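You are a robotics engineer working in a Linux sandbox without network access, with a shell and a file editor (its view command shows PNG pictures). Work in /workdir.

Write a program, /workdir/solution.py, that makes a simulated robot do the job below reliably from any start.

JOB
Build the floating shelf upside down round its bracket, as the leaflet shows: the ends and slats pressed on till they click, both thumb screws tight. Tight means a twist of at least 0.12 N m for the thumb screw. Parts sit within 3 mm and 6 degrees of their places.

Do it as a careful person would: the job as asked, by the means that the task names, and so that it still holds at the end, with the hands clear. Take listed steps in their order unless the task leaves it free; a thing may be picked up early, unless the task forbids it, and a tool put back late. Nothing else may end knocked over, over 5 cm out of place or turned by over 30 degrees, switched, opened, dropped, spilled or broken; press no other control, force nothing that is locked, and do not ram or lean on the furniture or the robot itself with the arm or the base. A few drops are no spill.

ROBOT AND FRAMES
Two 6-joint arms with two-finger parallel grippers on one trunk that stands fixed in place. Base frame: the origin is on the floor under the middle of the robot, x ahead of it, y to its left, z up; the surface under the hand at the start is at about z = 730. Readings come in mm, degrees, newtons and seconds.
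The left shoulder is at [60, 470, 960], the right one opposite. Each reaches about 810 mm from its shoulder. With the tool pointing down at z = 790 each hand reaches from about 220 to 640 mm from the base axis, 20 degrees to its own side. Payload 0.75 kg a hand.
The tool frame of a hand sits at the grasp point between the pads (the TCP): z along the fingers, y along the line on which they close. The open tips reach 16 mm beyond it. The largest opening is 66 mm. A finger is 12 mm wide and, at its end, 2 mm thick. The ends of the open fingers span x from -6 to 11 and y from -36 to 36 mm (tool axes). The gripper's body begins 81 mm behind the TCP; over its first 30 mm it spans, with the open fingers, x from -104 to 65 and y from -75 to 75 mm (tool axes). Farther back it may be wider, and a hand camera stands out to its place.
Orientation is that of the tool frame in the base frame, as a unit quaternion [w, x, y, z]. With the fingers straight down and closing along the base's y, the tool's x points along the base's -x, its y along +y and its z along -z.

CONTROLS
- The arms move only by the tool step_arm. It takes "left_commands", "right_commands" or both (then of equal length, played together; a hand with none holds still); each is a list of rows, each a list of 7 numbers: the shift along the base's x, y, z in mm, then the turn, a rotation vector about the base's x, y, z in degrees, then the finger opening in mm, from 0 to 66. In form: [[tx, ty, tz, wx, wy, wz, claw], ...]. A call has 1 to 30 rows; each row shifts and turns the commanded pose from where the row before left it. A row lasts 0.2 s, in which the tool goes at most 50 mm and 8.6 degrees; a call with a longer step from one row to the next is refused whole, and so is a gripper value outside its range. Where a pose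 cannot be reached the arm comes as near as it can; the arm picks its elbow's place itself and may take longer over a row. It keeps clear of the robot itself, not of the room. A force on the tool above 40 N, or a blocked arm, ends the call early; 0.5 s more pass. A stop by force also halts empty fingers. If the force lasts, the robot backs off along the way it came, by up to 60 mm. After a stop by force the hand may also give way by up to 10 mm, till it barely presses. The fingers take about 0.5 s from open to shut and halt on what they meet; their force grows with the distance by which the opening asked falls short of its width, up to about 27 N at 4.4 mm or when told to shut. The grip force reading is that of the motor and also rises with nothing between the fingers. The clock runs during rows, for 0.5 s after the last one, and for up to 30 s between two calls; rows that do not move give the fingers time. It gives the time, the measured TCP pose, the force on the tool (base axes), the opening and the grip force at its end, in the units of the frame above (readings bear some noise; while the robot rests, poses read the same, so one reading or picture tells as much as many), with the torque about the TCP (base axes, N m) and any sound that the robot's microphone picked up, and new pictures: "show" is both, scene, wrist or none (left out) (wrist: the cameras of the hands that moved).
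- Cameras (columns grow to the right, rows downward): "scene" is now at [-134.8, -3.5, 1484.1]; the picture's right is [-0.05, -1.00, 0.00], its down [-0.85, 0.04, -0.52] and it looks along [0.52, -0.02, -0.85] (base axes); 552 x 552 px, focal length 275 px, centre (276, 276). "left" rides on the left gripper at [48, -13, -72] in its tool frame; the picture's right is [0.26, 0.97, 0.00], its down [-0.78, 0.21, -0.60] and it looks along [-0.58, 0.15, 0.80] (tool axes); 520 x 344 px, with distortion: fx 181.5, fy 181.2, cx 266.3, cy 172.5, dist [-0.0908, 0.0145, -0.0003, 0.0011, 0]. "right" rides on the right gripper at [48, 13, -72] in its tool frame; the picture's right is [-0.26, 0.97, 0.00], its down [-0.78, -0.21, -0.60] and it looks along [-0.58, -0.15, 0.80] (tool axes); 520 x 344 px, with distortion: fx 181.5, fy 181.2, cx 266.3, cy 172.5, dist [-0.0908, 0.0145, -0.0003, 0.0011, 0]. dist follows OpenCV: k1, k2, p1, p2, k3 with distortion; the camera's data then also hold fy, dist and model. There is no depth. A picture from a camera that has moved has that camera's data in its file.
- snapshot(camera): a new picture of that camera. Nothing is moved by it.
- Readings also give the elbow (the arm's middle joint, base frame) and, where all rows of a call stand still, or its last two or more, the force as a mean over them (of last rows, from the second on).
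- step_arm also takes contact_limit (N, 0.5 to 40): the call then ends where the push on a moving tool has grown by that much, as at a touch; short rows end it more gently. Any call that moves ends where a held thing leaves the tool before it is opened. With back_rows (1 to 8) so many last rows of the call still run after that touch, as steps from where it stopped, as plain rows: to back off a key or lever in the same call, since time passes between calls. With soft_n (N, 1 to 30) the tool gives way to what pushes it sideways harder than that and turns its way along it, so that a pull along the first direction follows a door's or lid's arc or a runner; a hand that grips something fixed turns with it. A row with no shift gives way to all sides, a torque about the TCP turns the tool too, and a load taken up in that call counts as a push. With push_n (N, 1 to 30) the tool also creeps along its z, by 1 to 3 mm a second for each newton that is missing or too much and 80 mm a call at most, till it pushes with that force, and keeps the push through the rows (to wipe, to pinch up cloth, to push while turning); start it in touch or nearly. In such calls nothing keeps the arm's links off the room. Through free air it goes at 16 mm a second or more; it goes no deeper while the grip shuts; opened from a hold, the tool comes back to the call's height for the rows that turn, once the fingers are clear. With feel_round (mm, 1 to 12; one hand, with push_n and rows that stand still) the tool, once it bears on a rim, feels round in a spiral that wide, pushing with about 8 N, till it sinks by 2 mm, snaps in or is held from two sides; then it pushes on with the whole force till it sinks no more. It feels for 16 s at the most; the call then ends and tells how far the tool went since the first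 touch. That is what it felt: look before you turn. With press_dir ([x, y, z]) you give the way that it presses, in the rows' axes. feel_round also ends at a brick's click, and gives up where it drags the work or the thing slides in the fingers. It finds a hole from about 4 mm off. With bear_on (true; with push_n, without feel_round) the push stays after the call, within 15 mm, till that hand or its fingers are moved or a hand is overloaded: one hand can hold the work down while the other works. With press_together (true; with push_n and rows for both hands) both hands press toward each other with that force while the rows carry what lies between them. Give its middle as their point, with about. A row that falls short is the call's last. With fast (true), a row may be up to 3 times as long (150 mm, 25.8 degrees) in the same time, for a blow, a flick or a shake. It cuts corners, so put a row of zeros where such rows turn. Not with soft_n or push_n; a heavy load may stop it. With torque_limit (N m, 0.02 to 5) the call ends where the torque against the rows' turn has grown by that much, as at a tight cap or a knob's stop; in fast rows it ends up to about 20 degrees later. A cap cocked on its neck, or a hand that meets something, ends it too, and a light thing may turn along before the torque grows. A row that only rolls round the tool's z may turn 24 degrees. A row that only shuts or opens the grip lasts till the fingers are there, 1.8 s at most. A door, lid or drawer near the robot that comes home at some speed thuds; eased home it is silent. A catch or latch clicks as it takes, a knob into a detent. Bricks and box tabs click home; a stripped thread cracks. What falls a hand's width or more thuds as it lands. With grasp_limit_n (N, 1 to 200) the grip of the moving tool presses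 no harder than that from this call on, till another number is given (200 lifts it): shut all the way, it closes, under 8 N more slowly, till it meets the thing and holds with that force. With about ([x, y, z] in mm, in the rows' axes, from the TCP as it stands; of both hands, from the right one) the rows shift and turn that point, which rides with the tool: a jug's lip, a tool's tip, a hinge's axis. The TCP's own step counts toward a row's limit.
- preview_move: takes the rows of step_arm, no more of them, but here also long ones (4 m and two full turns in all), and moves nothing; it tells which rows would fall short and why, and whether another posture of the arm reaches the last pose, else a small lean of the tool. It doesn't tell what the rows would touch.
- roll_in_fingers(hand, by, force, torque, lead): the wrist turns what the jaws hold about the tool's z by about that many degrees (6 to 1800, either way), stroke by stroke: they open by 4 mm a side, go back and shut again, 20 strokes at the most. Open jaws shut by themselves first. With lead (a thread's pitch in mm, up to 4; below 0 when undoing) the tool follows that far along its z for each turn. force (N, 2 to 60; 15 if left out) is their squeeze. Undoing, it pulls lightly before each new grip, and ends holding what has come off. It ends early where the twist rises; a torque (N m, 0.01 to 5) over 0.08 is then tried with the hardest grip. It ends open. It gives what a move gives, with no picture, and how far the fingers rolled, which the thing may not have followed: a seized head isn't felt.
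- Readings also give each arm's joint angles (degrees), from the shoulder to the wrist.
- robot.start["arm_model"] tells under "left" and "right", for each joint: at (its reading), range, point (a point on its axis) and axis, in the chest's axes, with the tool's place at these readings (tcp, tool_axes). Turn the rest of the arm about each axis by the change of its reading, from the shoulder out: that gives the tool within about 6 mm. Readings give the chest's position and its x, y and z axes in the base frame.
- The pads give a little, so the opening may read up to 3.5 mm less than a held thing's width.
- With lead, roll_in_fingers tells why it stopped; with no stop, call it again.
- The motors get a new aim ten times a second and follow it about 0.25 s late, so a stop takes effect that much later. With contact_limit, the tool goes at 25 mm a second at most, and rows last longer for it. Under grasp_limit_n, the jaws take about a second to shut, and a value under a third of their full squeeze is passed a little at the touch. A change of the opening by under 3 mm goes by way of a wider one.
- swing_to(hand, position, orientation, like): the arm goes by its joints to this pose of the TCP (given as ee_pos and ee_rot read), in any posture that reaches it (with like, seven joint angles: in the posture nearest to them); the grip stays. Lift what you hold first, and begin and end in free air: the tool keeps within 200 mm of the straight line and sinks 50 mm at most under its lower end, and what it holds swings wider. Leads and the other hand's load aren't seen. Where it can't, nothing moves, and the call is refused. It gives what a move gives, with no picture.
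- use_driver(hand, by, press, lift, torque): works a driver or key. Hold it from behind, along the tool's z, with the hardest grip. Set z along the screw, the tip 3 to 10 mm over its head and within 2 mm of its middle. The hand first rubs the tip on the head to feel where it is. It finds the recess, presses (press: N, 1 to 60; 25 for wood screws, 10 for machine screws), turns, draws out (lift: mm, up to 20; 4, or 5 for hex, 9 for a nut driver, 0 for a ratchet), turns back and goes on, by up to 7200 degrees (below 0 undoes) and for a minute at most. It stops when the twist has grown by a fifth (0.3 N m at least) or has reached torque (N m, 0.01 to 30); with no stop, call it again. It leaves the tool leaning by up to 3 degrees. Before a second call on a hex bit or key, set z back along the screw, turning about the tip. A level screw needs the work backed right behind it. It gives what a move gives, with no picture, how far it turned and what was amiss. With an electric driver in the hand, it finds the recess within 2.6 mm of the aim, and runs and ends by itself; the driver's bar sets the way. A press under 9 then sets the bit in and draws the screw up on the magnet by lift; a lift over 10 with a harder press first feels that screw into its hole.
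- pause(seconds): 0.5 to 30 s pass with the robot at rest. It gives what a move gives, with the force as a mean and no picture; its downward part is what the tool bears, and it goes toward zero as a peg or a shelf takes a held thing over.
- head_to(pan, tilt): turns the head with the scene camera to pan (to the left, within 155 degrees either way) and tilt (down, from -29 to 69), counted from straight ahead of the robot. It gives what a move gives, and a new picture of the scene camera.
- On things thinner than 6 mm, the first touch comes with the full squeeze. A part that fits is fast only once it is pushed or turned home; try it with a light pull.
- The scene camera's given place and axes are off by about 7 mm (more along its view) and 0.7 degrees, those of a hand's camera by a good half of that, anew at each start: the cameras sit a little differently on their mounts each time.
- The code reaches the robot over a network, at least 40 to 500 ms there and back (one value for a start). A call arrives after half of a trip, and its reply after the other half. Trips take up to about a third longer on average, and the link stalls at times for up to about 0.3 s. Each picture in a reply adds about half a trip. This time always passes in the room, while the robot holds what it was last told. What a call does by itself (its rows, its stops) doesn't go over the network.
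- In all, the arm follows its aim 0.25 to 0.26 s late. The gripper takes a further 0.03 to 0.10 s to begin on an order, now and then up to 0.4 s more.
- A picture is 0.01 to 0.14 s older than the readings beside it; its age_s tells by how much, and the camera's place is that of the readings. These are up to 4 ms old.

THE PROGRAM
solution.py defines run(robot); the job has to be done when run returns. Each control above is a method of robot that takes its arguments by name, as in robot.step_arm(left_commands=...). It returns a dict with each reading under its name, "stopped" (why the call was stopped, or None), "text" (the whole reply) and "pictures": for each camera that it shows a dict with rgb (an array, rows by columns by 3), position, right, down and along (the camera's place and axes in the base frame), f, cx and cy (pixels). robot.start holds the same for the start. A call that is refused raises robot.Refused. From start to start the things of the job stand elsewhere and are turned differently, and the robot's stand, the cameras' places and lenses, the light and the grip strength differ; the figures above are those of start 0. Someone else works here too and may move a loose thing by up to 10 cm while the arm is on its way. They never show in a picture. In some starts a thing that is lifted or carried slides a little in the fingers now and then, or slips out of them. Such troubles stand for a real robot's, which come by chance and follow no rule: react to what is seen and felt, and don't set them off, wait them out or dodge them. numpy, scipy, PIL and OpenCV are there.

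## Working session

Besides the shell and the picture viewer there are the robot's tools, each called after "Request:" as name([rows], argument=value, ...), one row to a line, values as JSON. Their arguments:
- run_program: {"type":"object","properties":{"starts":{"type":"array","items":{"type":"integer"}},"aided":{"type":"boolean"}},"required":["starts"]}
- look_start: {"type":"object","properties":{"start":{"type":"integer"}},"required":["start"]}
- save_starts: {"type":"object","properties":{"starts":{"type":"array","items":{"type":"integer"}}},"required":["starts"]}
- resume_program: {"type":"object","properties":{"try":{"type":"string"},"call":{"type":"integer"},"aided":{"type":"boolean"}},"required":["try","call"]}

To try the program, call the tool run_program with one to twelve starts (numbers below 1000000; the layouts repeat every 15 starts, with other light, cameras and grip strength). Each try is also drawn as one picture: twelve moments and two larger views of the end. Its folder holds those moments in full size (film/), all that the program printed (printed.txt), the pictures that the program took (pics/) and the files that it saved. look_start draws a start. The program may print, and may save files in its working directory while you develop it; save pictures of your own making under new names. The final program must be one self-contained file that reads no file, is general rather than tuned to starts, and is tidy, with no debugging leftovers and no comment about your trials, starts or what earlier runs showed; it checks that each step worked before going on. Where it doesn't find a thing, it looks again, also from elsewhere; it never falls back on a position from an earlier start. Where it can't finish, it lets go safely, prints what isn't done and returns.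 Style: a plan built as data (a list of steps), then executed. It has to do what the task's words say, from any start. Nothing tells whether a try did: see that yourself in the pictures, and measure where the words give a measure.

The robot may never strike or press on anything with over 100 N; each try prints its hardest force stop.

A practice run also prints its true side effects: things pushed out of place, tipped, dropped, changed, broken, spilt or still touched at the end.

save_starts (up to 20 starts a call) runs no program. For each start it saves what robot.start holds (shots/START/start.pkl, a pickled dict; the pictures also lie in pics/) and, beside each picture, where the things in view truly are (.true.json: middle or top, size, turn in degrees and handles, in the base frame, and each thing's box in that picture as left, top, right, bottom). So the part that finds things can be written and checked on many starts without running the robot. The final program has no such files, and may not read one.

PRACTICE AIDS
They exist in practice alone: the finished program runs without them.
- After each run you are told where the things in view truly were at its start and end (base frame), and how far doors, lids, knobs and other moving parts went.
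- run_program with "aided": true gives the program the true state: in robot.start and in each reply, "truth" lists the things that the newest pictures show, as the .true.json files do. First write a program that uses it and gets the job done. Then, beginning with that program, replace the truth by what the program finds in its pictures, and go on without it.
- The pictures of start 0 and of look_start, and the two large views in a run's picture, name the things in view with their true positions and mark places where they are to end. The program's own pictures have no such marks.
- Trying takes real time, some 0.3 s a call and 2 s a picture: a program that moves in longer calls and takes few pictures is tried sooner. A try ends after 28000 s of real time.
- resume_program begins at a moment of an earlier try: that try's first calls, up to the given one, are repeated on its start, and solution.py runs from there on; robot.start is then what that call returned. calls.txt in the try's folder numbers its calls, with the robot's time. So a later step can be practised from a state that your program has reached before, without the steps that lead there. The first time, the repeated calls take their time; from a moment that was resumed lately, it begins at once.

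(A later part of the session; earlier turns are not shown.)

```bash
cd /workdir; cat src/e_kinematics.py src/f_arm.py src/h_planning.py
```

```text
# ---------------------------------------------------------------- the arms' geometry

SIDES = {"left": 1, "right": -1}
UPPER_ARM, FOREARM, HAND = np.array([59.7, 0, 300.0]), 300.0, 199.7
EASY_LOW, EASY_HIGH = np.array([-120, -60, 33, -150, 14, -165]), np.array([120, 66, 160, 150, 119, 165])
DOWN = pose(np.diag([-1.0, 1, -1]))


def shoulder(hand):
    return np.array([60.0, 470.0 * SIDES[hand], 960.0])


def skeleton(hand, joints):
    """A point on each joint's axis, those axes, and the tool's pose."""
    axes, frames, frame = [], [], np.eye(3)
    for axis, angle in zip((Z, Y, Y, Z, Y, Z), joints):
        frame = frame @ rotation_of(axis * angle)
        axes.append(frame @ axis)
        frames.append(frame)
    base = shoulder(hand)
    elbow = base + frames[1] @ UPPER_ARM
    wrist = elbow + frames[2][:, 2] * FOREARM
    return np.array([base, base, elbow, wrist, wrist, wrist]), np.array(axes), pose(frame, wrist + frame[:, 2] * HAND)


def forward(hand, joints):
    return skeleton(hand, joints)[2]


def solve(hand, tool, near=None):
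    """The joint angles for a tool pose or a stack of them, NaN where it is out of reach.

    With near, they are in the posture that is nearest to those angles.
    """
    wrist = tool[..., :3, 3] - tool[..., :3, 2] * HAND - shoulder(hand)
    span, upper = norm(wrist), norm(UPPER_ARM)
    span = np.where((span > 50) & (span < upper + FOREARM), span, np.nan)
    waist = np.arctan2(wrist[..., 1], wrist[..., 0])
    slope = np.arctan2(norm(wrist[..., :2]), wrist[..., 2])
    first = slope - np.arccos((upper ** 2 + span ** 2 - FOREARM ** 2) / (2 * upper * span))
    second = slope + np.arccos((FOREARM ** 2 + span ** 2 - upper ** 2) / (2 * FOREARM * span))
    first = first - np.arctan2(UPPER_ARM[0], UPPER_ARM[2])
    across = np.stack([-np.sin(waist), np.cos(waist), 0 * waist], -1)
    along = np.stack([np.sin(second) * np.cos(waist), np.sin(second) * np.sin(waist), np.cos(second)], -1)
    rest = np.stack([np.cross(across, along), across, along], -2) @ tool[..., :3, :3]
    joints = np.degrees(np.stack([waist, first, second - first, np.arctan2(rest[..., 1, 2], rest[..., 0, 2]),
                                  np.arccos(rest[..., 2, 2].clip(-1, 1)),
                                  np.arctan2(rest[..., 2, 1], -rest[..., 2, 0])], -1))
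    if near is None:
        return joints
    both = np.array([joints, joints * (1, 1, 1, 1, -1, 1) + (0, 0, 0, 180, 0, 180)])
    both = near + (both - near + 180) % 360 - 180
    return both[norm(both - near).argmin()]


def jacobian(hand, joints):
    """The tool's shift and turn, along the base's axes, for one degree of each joint."""
    points, axes, tool = skeleton(hand, joints)
    return np.r_[np.radians(np.cross(axes, tool[:3, 3] - points)).T, axes.T]


# ---------------------------------------------------------------- moving an arm

FULL_OPENING = 66.0
ROWS_PER_CALL = 30
PLAY = np.array([0.09, 1.1, 0.3, 0.12, 0.1, 0.06])
STIFFNESS = np.array([3000, 3900, 6000, 2700, 2700, 2000])
# How wrong the readings may be: six joint angles, the shoulder's place and tilt, and a
# passing error at the tool that is forgotten as the arm moves on.
ERROR_SPREAD = np.array([1.3, 0.2, 0.4, 2.2, 1.6, 2.2, 14, 14, 4, 0.2, 0.25, 0.4, 0.4, 0.5, 0.1, 0.1, 0.1])
PASSING = slice(11, 17)


class Trouble(Exception):
    """A step did not work as planned."""


def tool_reading(reply, hand):
    w, x, y, z = reply[hand + "_ee_rot"]
    return pose(Rotation.from_quat([x, y, z, w]).as_matrix(), reply[hand + "_ee_pos"])


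def camera_reading(picture):
    return pose(squared(np.stack([picture["right"], picture["down"], picture["along"]], 1)), picture["position"])


class Arm:
    """One arm. Poses that go in and out are true ones: the readings' errors are allowed for."""

    def __init__(self, robot, hand):
        self.robot, self.hand, self.other = robot, hand, None
        self.forget()
        self.mount = Link(inverse(tool_reading(robot.start, hand)) @ camera_reading(robot.start["pictures"][hand]))
        self.joints, self.held, self.clicks = None, None, 0
        self.reply = robot.start
        self.read(robot.start)
        self.start_afresh()
        self.command[:3, :3], self.opening = DOWN[:3, :3], FULL_OPENING

    def forget(self):
        self.errors, self.doubt = np.zeros(len(ERROR_SPREAD)), np.diag(ERROR_SPREAD ** 2)

    def true_pose(self, joints, errors=None):
        errors = self.errors if errors is None else errors
        return self.footing(errors) @ forward(self.hand, joints + errors[:6]) @ twist(errors[PASSING])

    def footing(self, errors):
        return shift(*shoulder(self.hand)) @ twist(np.r_[errors[6:11], 0]) @ shift(*-shoulder(self.hand))

    def joints_for(self, target, near=None):
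        plain = inverse(self.footing(self.errors)) @ target @ inverse(twist(self.errors[PASSING]))
        return solve(self.hand, plain, near) - self.errors[:6]

    @property
    def pose(self):
        return self.link.value

    @property
    def torque(self):
        return np.array(self.reply[self.hand + "_ft_torque"])

    def read(self, reply):
        sign = -SIDES[self.hand]
        rough = np.delete(reply[self.hand + "_joint angles"], 2) * (sign, 1, 1, sign, 1, sign)
        joints = solve(self.hand, tool_reading(reply, self.hand), rough)
        joints = rough if np.isnan(joints).any() else joints
        if self.joints is not None:
            keep = np.ones(len(ERROR_SPREAD))
            keep[PASSING] = np.exp(-norm(joints - self.joints) / 40)
            self.errors = self.errors * keep
            self.doubt = self.doubt * np.outer(keep, keep) + np.diag(ERROR_SPREAD ** 2 * (1 - keep ** 2))
        self.joints, self.link = joints, Link(self.true_pose(joints))
        self.width, self.squeeze = reply[self.hand + "_gripper_width"], reply[self.hand + "_grip_force"]

    def call(self, control, **options):
        try:
            self.reply = getattr(self.robot, control)(**options)
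        except self.robot.Refused as refusal:
            self.start_afresh()
            raise Trouble(f"a move of the {self.hand} arm was refused: {refusal}") from refusal
        self.read(self.reply)
        self.other.read(self.reply)
        self.clicks += len(re.findall(r"snap|click", "".join(re.findall(r"heard:.*", self.reply["text"]))))
        return self.reply

    def error_rates(self):
        here = self.true_pose(self.joints)
        return np.array([gap(here, self.true_pose(self.joints, self.errors + step * 0.01)) * 100
                         for step in np.eye(len(self.errors))]).T

    def spread(self):
        """How far the tool may be from where it is thought to be."""
        rates = self.error_rates()
        return np.linalg.cholesky(rates @ self.doubt @ rates.T + np.diag([0.1, 0.1, 0.1, 0.04, 0.04, 0.04]) ** 2)

    def learn(self, doubt):
        """Takes in where a picture has put the tool's link, and the covariance left by that picture."""
        rates, spread = self.error_rates(), self.spread()
        before = spread @ spread.T
        gain = self.doubt @ rates.T @ np.linalg.inv(before)
        self.errors = self.errors + gain @ gap(self.true_pose(self.joints), self.pose)
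        self.doubt = self.doubt - gain @ (before - doubt) @ gain.T

    def send(self, aims, rest=0, **options):
        """Commands these joint angles, one row each, then some rows of rest."""
        rows, sag = [], np.nan_to_num(solve(self.hand, self.command, self.aim) - self.aim)
        for self.aim in aims:
            here, last = forward(self.hand, self.aim + sag), self.command
            step = np.r_[here[:3, 3] - last[:3, 3], vector_of(here @ inverse(last))]
            rolls = not step[:3].round(1).any() and norm(np.cross(step[3:], last[:3, 2])) < 0.1
            count = int(max(norm(step[:3]) / 49, norm(step[3:]) / (23 if rolls else 8.5))) + 1
            step = np.r_[(step[:3] / count).round(1), (step[3:] / count).round(2)]
            rows += [[*map(float, step), self.opening]] * count
            self.command = pose(rotation_of(step[3:] * count) @ last[:3, :3], last[:3, 3] + step[:3] * count)
        rows += [[0.0] * 6 + [float(self.opening)]] * rest
        for first in range(0, len(rows), ROWS_PER_CALL):
            reply = self.call("step_arm", **{self.hand + "_commands": rows[first:first + ROWS_PER_CALL]}, **options)
            if reply["stopped"] or "out of reach" in reply["text"]:
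                self.start_afresh()
                raise Trouble(f"the {self.hand} arm was stopped: {reply['stopped'] or 'it does not reach'}")

    def start_afresh(self):
        """Takes the commanded pose to be the measured one."""
        self.aim, self.wound, self.command = self.joints, np.zeros(6), forward(self.hand, self.joints)

    def pin_command(self):
        """In free air, makes the commanded pose exactly what it is thought to be."""
        x, y, z, w = Rotation.from_matrix(self.command[:3, :3]).as_quat()
        self.call("swing_to", hand=self.hand, position=self.command[:3, 3].tolist(), orientation=[w, x, y, z],
                  like=list(self.reply[self.hand + "_joint angles"]))

    def relax(self):
        """Eases each joint into the middle of its play, where the shaking of a roll does not move it."""
        self.send(list(np.linspace(self.aim, self.joints, 7)[1:]))

    def roll_to(self, angle, stride=20.0, **options):
        """Turns the last joint alone."""
        angles = np.linspace(self.aim[5], angle, int(abs(angle - self.aim[5]) / stride) + 2)[1:]
        self.send([np.r_[self.aim[:5], each] for each in angles], **options)

    def follow(self, path, rest=0, push=None, **options):
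        """Goes through these joint angles, leading each joint by the play that its friction takes up.

        With push, a force and a torque about the tool, the joints' springs are wound up to give it.
        """
        if np.isnan(path).any():
            raise Trouble(f"the {self.hand} arm does not reach")
        aims, lean = [], ((self.aim - self.wound - self.joints) / PLAY).clip(-1, 1)
        self.wound = np.zeros(6)
        if push is not None:
            self.wound = jacobian(self.hand, path[-1]).T @ (push * np.repeat([np.degrees(1), 1], 3)) / STIFFNESS
        start = since = self.joints
        for last, joints in zip([self.joints, *path], path):
            since = np.where((joints - last) * lean < 0, last, since)
            lean = (lean + (joints - last) / 0.15).clip(-1, 1)
            lean[1] = 1 if self.wound[1] > 0 else lean[1]
            aims.append(joints + lean * PLAY + self.wound)
        self.send(aims, rest, **options)
        if push is None:
            slid, lead = (abs(lean) == 1) & ((self.joints - since) * lean > 0.12), self.aim - self.joints
            trust = min(0.3 + abs(self.joints - start).max() / 10, 1)
            self.aim = self.aim + trust * (np.where(slid, lean * PLAY, lead.clip(-PLAY, PLAY)) - lead)

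    def through(self, tools, **options):
        """Goes through some poses, one row for each."""
        path = [self.joints]
        for tool in tools:
            path.append(self.joints_for(tool, path[-1]))
        self.follow(path[1:], **options)

    def glide(self, target, stride=8.0, **options):
        """Goes straight to a pose, by about a stride's length in each row."""
        step = gap(self.pose, target)
        count = int(max(norm(step[:3]) / stride, norm(step[3:]) / (stride / 2))) + 1
        self.through([between(self.pose, target, (k + 1) / count) for k in range(count)], **options)

    def miss(self, target, lever=50.0):
        """How far points that lie a lever's length from the tool are from where they should be."""
        step = gap(self.pose, target)
        return np.hypot(norm(step[:3]), lever * np.radians(norm(step[3:])))

    def go(self, target, within=2.5, stride=8.0, lever=50.0, tries=4):
        """Goes straight to a pose and corrects till it is near enough. Tells whether it got there."""
        for _ in range(tries):
            if self.miss(target, lever) < within:
                break
            self.glide(target, stride, rest=int(self.miss(target) > 12))
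        return self.miss(target, lever) < within

    def grip(self, opening, **options):
        self.opening = float(np.clip(opening, 0, FULL_OPENING))
        self.send([], rest=2, **options)
# ---------------------------------------------------------------- grasps, reach and room

LEAFLET_X = 262.0
TRUNK = Shape([(-300, 183, -900, 900, 762, 832)] + [(-100, 175, y - 100, y + 100, 832, 1000) for y in (-470, 470)])


def finger_points():
    """Points on a finger's skin, in the finger's own axes."""
    points = []
    for back in (0, 2, 4, 7, 10, 14, 19, 25, 32, 40, 49, 59):
        for share in np.linspace(0, 1, 4 + back // 10):
            x = -1.5 - 0.36 * back + share * (10 + 0.56 * back)
            outer = 2 + (0.22 + 0.22 * share) * back
            points += [(x, 16.3 - back, out) for out in np.linspace(0.08 * back, outer, 2 + back // 14)]
    return np.array(points)


def box_points(box, spacing):
    ticks = [np.linspace(low, high, int((high - low) / spacing) + 2) for low, high in zip(box[::2], box[1::2])]
    points = np.array(list(itertools.product(*ticks)))
    return points[(np.isclose(points, box[::2]) | np.isclose(points, box[1::2])).any(1)]


FINGER_POINTS = finger_points()
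HAND_BOXES = [(-104, 62, -25, 25, -136, -100), (-20, 18, -75, 75, -115, -73), (18, 66, -30, 30, -100, -62)]
HAND_POINTS = np.concatenate([box_points(box, 14) for box in HAND_BOXES])
HAND_SHAPE = Shape([(-104, 65, -75, 75, -125, -81), (30, 68, -34, 34, -81, -62)])
HAND_ZONE = Shape([np.add(box, (-12, 12) * 3) for box in (*HAND_BOXES, (-20, 20, -35, 35, -75, 16))])
IN_THE_AIR = np.array([pose(matrix, (380, 0, 950)) for matrix in Rotation.random(2500, random_state=0).as_matrix()])
STAND_OFF, CAMERA = 130.0, (48, 0, -72)


def hand_points(opening):
    return np.concatenate([carry(finger_pose(side, opening), FINGER_POINTS) for side in (-1, 1)] + [HAND_POINTS])


OPEN_HAND = hand_points(FULL_OPENING)


class Grasp:
    """A pose of the tool in a part's axes, the width that it holds, and how unwelcome it is."""

    def __init__(self, place, width, cost, droop=0.0, within=2.0):
        self.pose, self.width, self.cost, self.droop, self.within = place, width, cost, droop, within


def grasps(closing, width, spots, approach, angles, **traits):
    """Grasps at some spots (x, y, z, cost), coming from a fan of directions round the closing axis."""
    result = []
    for (*spot, cost), angle, side in itertools.product(spots, angles, (1, -1)):
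        along = rotation_of(closing * angle) @ approach
        axes = np.stack([np.cross(closing * side, along), closing * side, along], 1)
        result.append(Grasp(pose(axes, spot) @ inverse(PINCH), width, cost + (angle / 30) ** 2, **traits))
    return result


def flat_grasps(shape, closing, width, spots, angles):
    """Grasps at some spots (x, z, cost) of a part that lies on either side."""
    return [grasp for side in (1, -1) for grasp in grasps(
        closing, width, [(x, side * (deep - shape.high[1]), z, cost + deep / 4) for x, z, cost in spots for deep in (8, 10)],
        -side * Y, angles)]


def knob_grasps(closing):
    """Grasps of a screw's knob. Those cost more in which the knob hides the shank from the hand's camera."""
    result = grasps(closing, 22.4, [(0, 0, 27.5, 0), (0, 0, 30, 1), (0, 0, 24.5, 2)], -Z, fan(15, 28, 38, 48))
    for grasp in result:
        aside = np.degrees(np.arccos(unit(carry(grasp.pose, CAMERA))[2]))
        grasp.cost += np.interp(aside, (24, 33), (2.5, 0))
    return result


def fan(*angles):
    return [0, *(side * angle for angle in angles for side in (-1, 1))]


FAN, FLAT_FAN = fan(10, 18, 25, 30, 35), fan(12, 24, 34)
GRASPS = {
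    RIB: grasps(Y, 12, [(x, 0, z, z > 25) for x in (-19, 19) for z in (22, 28)] + [(-36, 0, 24, 3), (36, 0, 24, 3)], -Z, FAN)
    + flat_grasps(RIB, Z, 37, [(x, 18.5, abs(x) / 40) for x in (-26, -14, 14, 26)], FLAT_FAN)
    + flat_grasps(RIB, X, 41.5, [(x, z, 1) for x in (-27.25, 27.25) for z in (32, 35)], FLAT_FAN),
    END: grasps(Y, 14, [(x, 0, z, z > 20) for x in (-22, 22) for z in (18, 24)] + [(-42, 0, 20, 3), (42, 0, 20, 3)], -Z, FAN)
    + flat_grasps(END, Z, 32, [(x, 16, 0) for x in (-14, 14)], FLAT_FAN),
    SPAR: grasps(Y, 12, [(x, 0, z, abs(x) / 30 + (z > 20)) for x in (-85, -30, 30, 85) for z in (18, 24)], -Z, FAN)
    + flat_grasps(SPAR, Z, 32, [(x, 16, abs(x) / 40) for x in (-85, -30, 30, 85)], FLAT_FAN)
    + flat_grasps(SPAR, X, 46.8, [(x, z, 3) for x in (-30, 30) for z in (3, 7)], FLAT_FAN),
    BRACKET: grasps(X, 4, [(-48, y, 17, abs(y) / 15) for y in (-20, 20)], -Z, FAN, droop=0.6),
    SLAT: grasps(Y, 55, [(x, 0, 8.5, abs(x) / 20) for x in (-30, 0, 30)], -Z, FAN[:5], droop=0.3, within=1.2),
    SCREW: [grasp for closing in ring(0, 0, 0, 1, 24)[:12]
            for grasp in knob_grasps(closing) + grasps(closing, 5, [(0, 0, 9, 0)], Z, fan(18, 33, 48))],
    PANEL: grasps(X, 8, [(56, y, 36, abs(y) / 100) for y in range(-150, 151, 50)], -Z, FAN)
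    + grasps(Y, 47.3, [(x, y, z, 2) for x in (-36, 0) for y in (-30, 30) for z in (12.5, 13.8)], -Z, FAN),
}
GRASPS[DRILLED] = GRASPS[SLAT]


def alike(shape, place):
    """The poses in which a shape looks the same as in this one."""
    return [place @ turn(Z, angle) for angle in range(0, 360, {SCREW: 30, BRACKET: 360}.get(shape, 180))]


def strain(arm, tool):
    """How near a pose, or each of a stack, is to the limits of an arm: infinite beyond them."""
    joints = arm.joints_for(tool)
    cost = (np.maximum(75 - joints[..., 2], 0) / 22) ** 2 + (np.maximum(40 - joints[..., 4], 0) / 15) ** 2
    return np.where(((joints > EASY_LOW) & (joints < EASY_HIGH)).all(-1), cost, np.inf)


def room(bench, points, *apart):
    """How far some points stay from the table, the robot, the leaflet and the things on the bench."""
    result = min(points[:, 2].min() - TABLE_Z, TRUNK.clearance(carry(inverse(bench.trunk), points)).min())
    if bench.board.found:
        result = min(result, LEAFLET_X - carry(inverse(bench.board.pose), points)[:, 0].max())
    points = points[points[:, 2] < TABLE_Z + 130]
    for body in bench.bodies if len(points) else ():
        if body not in apart and not isinstance(getattr(body, "on", None), Arm):
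            result = min(result, body.shape.clearance(carry(inverse(body.pose), points)).min())
    return result


def off_trunk(bench, tool):
    """How far a hand that comes down to a pose stays from the robot, which takes its fingers to be open."""
    points = carry(inverse(bench.trunk) @ tool, OPEN_HAND)
    return min(TRUNK.clearance(points + height * (Z - 0.1 * X)).min() for height in (0, 30, 65))


def opening_for(bench, tool, width, body, *apart):
    """The opening that leaves the most room between the fingers, a body and all else, and that room."""
    choices = []
    for opening in np.unique(np.minimum(width + np.array([5, 8, 11, 15]), FULL_OPENING)):
        points = carry(tool, hand_points(opening))
        own = body.shape.clearance(carry(inverse(body.pose), points)).min()
        choices.append((opening, min(room(bench, points, *apart), own) if own > 0.3 else -9))
    return max(choices, key=lambda choice: np.ceil(2 * choice[1]) + choice[0] / 100)


class Stop:
    """A pose at which a part is to be taken or left, and what each grasp costs each arm there."""

    def __init__(self, bench, part, place, weight=0.5, lift=0.0):
        self.bench, self.part, self.place, self.lift, self.rooms = bench, part, place, lift, {}
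        self.apart = [part]
        self.tools = place @ np.array([grasp.pose for grasp in GRASPS[part.shape]])
        self.costs = np.array([weight * strain(arm, self.tools) for arm in bench.arms])
        self.costs[:, tilt(self.tools) < 127] = np.inf
        for leg in bench.failed_legs:
            if leg.start.part.shape is part.shape:
                unlike = norm((self.tools - place @ leg.grasp.pose)[:, :3, :3].reshape(-1, 9))
                self.costs[bench.arms.index(leg.arm)] += 0.5 * np.exp(-(unlike / 0.4) ** 2)

    def extra(self, _, index):
        """What a grasp costs besides, for lack of room. As a last resort a finger may brush something."""
        if index not in self.rooms:
            width = GRASPS[self.part.shape][index].width
            tool = moved(self.tools[index], Z * self.lift)
            body = Body(self.part.shape, [Link(moved(self.place, Z * self.lift))])
            clear = off_trunk(self.bench, tool)
            free = min(clear, opening_for(self.bench, tool, width, body, *self.apart)[1]) if clear > 0.3 else -9
            self.rooms[index] = np.inf if free < -2.5 else 2 / free if free > 0.3 else 20 - 4 * free
        return self.rooms[index]


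def hands_apart(still, width, moving, opening):
    """How far a hand that comes to a pose along its fingers stays from one that holds still."""
    points = np.concatenate([carry(inverse(still) @ moving @ shift(z=-back), hand_points(opening)) for back in (0, 25)])
    fingers = min(FINGER.clearance(carry(inverse(finger_pose(side, width)), points)).min() for side in (-1, 1))
    return min(fingers, HAND_SHAPE.clearance(points).min() - 18)


class Passing:
    """Stands for a stop at which one hand takes a part that it then passes to the other, turned over."""

    def __init__(self, stop):
        self.stop, self.bench, self.part, self.place, self.ways = stop, stop.bench, stop.part, stop.place, {}
        self.givers = [list(itertools.islice(ranked(stop, side), 12)) for side in (1, 0)]
        self.costs = np.array([np.full(len(stop.tools), givers[0][0] + 4 if givers else np.inf) for givers in self.givers])

    def extra(self, side, index):
        if (side, index) not in self.ways:
            taker, taken, best = self.bench.arms[side], GRASPS[self.part.shape][index], (np.inf,)
            for cost, given in self.givers[side]:
                cost -= self.givers[side][0][0]
                if cost < best[0] and given.pose[:3, 2] @ taken.pose[:3, 2] < 0.1:
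                    apart = min(hands_apart(a.pose, a.width, b.pose, b.width + 16) for a, b in ((given, taken), (taken, given)))
                    if apart > 4 and cost + 12 / apart < best[0]:
                        awkward, place = meeting_place((taker.other, given), (taker, taken))
                        best = min(best, (cost + 12 / apart + awkward, given, place), key=lambda way: way[0])
            self.ways[side, index] = best
        return self.ways[side, index][0]


def meeting_place(*holds):
    """The cost and the pose of a part in the air where both arms hold it most easily, each from its side."""
    middle = np.mean([(grasp.pose @ PINCH)[:3, 3] for _, grasp in holds], 0)
    places, costs = IN_THE_AIR @ shift(*-middle), 0
    for arm, grasp in holds:
        tools = places @ grasp.pose
        costs = costs + 0.5 * strain(arm, tools) + 0.1 * strain(arm, tools @ shift(z=-STAND_OFF))
        costs = costs + 2 * (1 + tools[:, 1, 2] * SIDES[arm.hand]) + (abs(arm.joints_for(tools)[:, 3]) / 120) ** 4
    best = np.nan_to_num(costs, nan=np.inf, posinf=np.inf).argmin()
    return np.nan_to_num(costs[best], nan=np.inf, posinf=np.inf), places[best]


def ranked(stop, side):
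    """The grasps that an arm can use at a stop, each with its cost, roughly the best first."""
    choices = GRASPS[stop.part.shape]
    costs = stop.costs[side] + [grasp.cost for grasp in choices]
    usable = [k for k in np.argsort(costs)[:np.isfinite(costs).sum()] if np.isfinite(stop.extra(side, k))]
    return sorted(((costs[k] + stop.extra(side, k), choices[k]) for k in usable), key=lambda choice: choice[0])


Leg = collections.namedtuple("Leg", "cost arm grasp start goal", defaults=(None,) * 4)


def cheapest(legs):
    return min(legs, key=lambda leg: leg.cost, default=Leg(np.inf))


def best_leg(start, goal, limit=np.inf):
    """The best arm and grasp with which to carry a part from one stop to another."""
    choices = GRASPS[start.part.shape]
    costs, best = start.costs + goal.costs + [grasp.cost for grasp in choices], Leg(np.inf)
    for side, index in zip(*np.unravel_index(np.argsort(costs, None), costs.shape)):
        cost = costs[side, index]
        if cost >= min(best.cost, limit):
            break
        for stop in (start, goal):
            cost += stop.extra(side, index) if cost < min(best.cost, limit) else 0
        if cost < min(best.cost, limit):
            best = Leg(cost, start.bench.arms[side], choices[index], start, goal)
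    return best


def bushes(bench):
    """The empty bushes of the seated slat, as poses in the panel's axes."""
    taken = [part.pose[:2, 3] for part in bench.parts if part.shape is SCREW]
    return [part.link.value @ shift(x, 0, 6) for part in bench.parts if part.shape is DRILLED and part.fast for x in ARMS
            if all(norm(carry(part.pose, (x, 0, 6))[:2] - place) > 20 for place in taken)]


def resting_places(bench, part):
    """Upright poses in which a part may be left: a screw in a hole, and the bracket on its rail."""
    board = bench.board.pose
    if part.shape is SCREW:
        holes = [board @ shift(*hole) @ shift(z=-BLOCK_DEPTH) for hole in BLOCK_HOLES]
        holes += [bench.panel.pose @ bush @ shift(z=-THREAD_START) for bush in bushes(bench)]
        return np.array([place for hole in holes for place in alike(SCREW, hole)])
    if part.shape is BRACKET:
        return board @ np.array([shift(x, y) for x in (-104, -98) for y in range(-45, 46, 9)])
    headings = np.array([turn(Z, angle) for angle in range(0, 360, 15)])
    places = np.array([shift(x, y) for x in range(-160, 161, 16) for y in range(-384, 385, 16)])[:, None] @ headings
    reach = abs(places[..., :2, :2] @ part.shape.corners[:, :2].T + places[..., :2, 3:]).max(-1)
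    return board @ places[(reach < (172, 397)).all(-1)]


def free_spots(bench, part, keep_out):
    """Poses in which a part may be left with room round it, each with a cost for being tight."""
    places, upright = resting_places(bench, part), part.shape not in (SCREW, BRACKET)
    places = places[bench.random.permutation(len(places))[:8000]]
    rim = box_points((*np.c_[part.shape.low, part.shape.high][:2].ravel(), 4, 4.1), 14) if upright else part.shape.points[::3]
    points = places[:, None, :3, 3] + rim @ places[:, :3, :3].transpose(0, 2, 1)
    obstacles = [other for other in bench.parts if other is not part and (part.shape is not SCREW or other in bench.loose())]
    obstacles += keep_out + [Body(Shape(FITTINGS), bench.board.chain)] * upright
    free = np.full(len(places), 60.0)
    for body in obstacles:
        free = np.minimum(free, body.shape.clearance(carry(inverse(body.pose), points.reshape(-1, 3))).reshape(len(places), -1).min(1))
    return [(25 / left, place) for left, place in zip(free, places) if left > (7 if upright else 1.5)]


def best_detour(start, keep_out, onward=()):
    """The best leg to a free spot. Its cost includes that of going on from there to one of some stops."""
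    bench, part, options = start.bench, start.part, []
    own = np.array([grasp.cost for grasp in GRASPS[part.shape]])
    for cost, place in free_spots(bench, part, keep_out)[:1200]:
        stop, cost = Stop(bench, part, place), cost + norm(place[:3, 3] - start.place[:3, 3]) / 300
        later = min(((stop.costs + goal.costs + own).min() for goal in onward), default=0)
        options.append((cost + later + (start.costs + stop.costs + own).min(), cost, stop))
    best = Leg(np.inf)
    for tried, (least, cost, stop) in enumerate(sorted(options, key=lambda option: option[0])):
        if least >= best.cost - 0.5 or (tried > 50 and best.arm) or tried > 400:
            break
        leg = best_leg(start, stop, best.cost - cost)
        if leg.arm:
            cost += leg.cost
            cost += cheapest(best_leg(stop, goal, best.cost - cost) for goal in onward).cost if onward else 0
            best = cheapest([best, leg._replace(cost=cost)])
    return best


def travel(bench, arm, target, within=4.0):
    """Takes an arm through free air to a pose, in the lowest arc that clears everything."""
    goal = arm.joints_for(target)
    if np.isnan(goal).any():
        raise Trouble(f"the {arm.hand} arm does not reach")
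    points = hand_points(max(arm.width, arm.opening))[::3]
    if arm.held:
        points = np.r_[points, carry(arm.held.link.value, arm.held.shape.points[::4])]
    least = min(room(bench, carry(arm.pose, points)) - 2, room(bench, carry(target, points)) - 2, 18)
    shares = np.linspace(0, 1, 61)[:, None]
    for rise in (0, 3, 6, 10, 15, 22):
        along = ((shares - 0.12) / 0.76).clip(0, 1) if rise else shares
        arc = np.minimum(np.minimum(shares, 1 - shares) / 0.12, 1)
        path = arm.joints + (goal - arm.joints) * along - arc * (0, rise, 0, 0, -rise, 0)
        tools = [arm.true_pose(joints) for joints in path]
        if room(bench, np.concatenate([carry(tool, points) for tool in tools[2:-2:2]])) > least:
            break
    steps = np.array([gap(a, b) for a, b in zip(tools, tools[1:])])
    way = np.r_[0, np.cumsum(np.maximum(norm(steps[:, :3]) / (30 if arm.held else 42), norm(steps[:, 3:]) / 8))]
    count = int(way[-1] + 2)
    ticks = np.interp(np.arange(1, count + 1), [0, 1, count - 1, count], [0, 0.5, count - 1.5, count - 1])
    rows = np.array([np.interp(ticks * way[-1] / (count - 1), way, column) for column in path.T]).T
    arm.follow(list(rows), rest=1)
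    arm.go(target, within)


def park(bench, arm):
    place = shift(270, 500 * SIDES[arm.hand], 960) @ DOWN
    if arm.miss(place) > 60:
        travel(bench, arm, place, 30)
```

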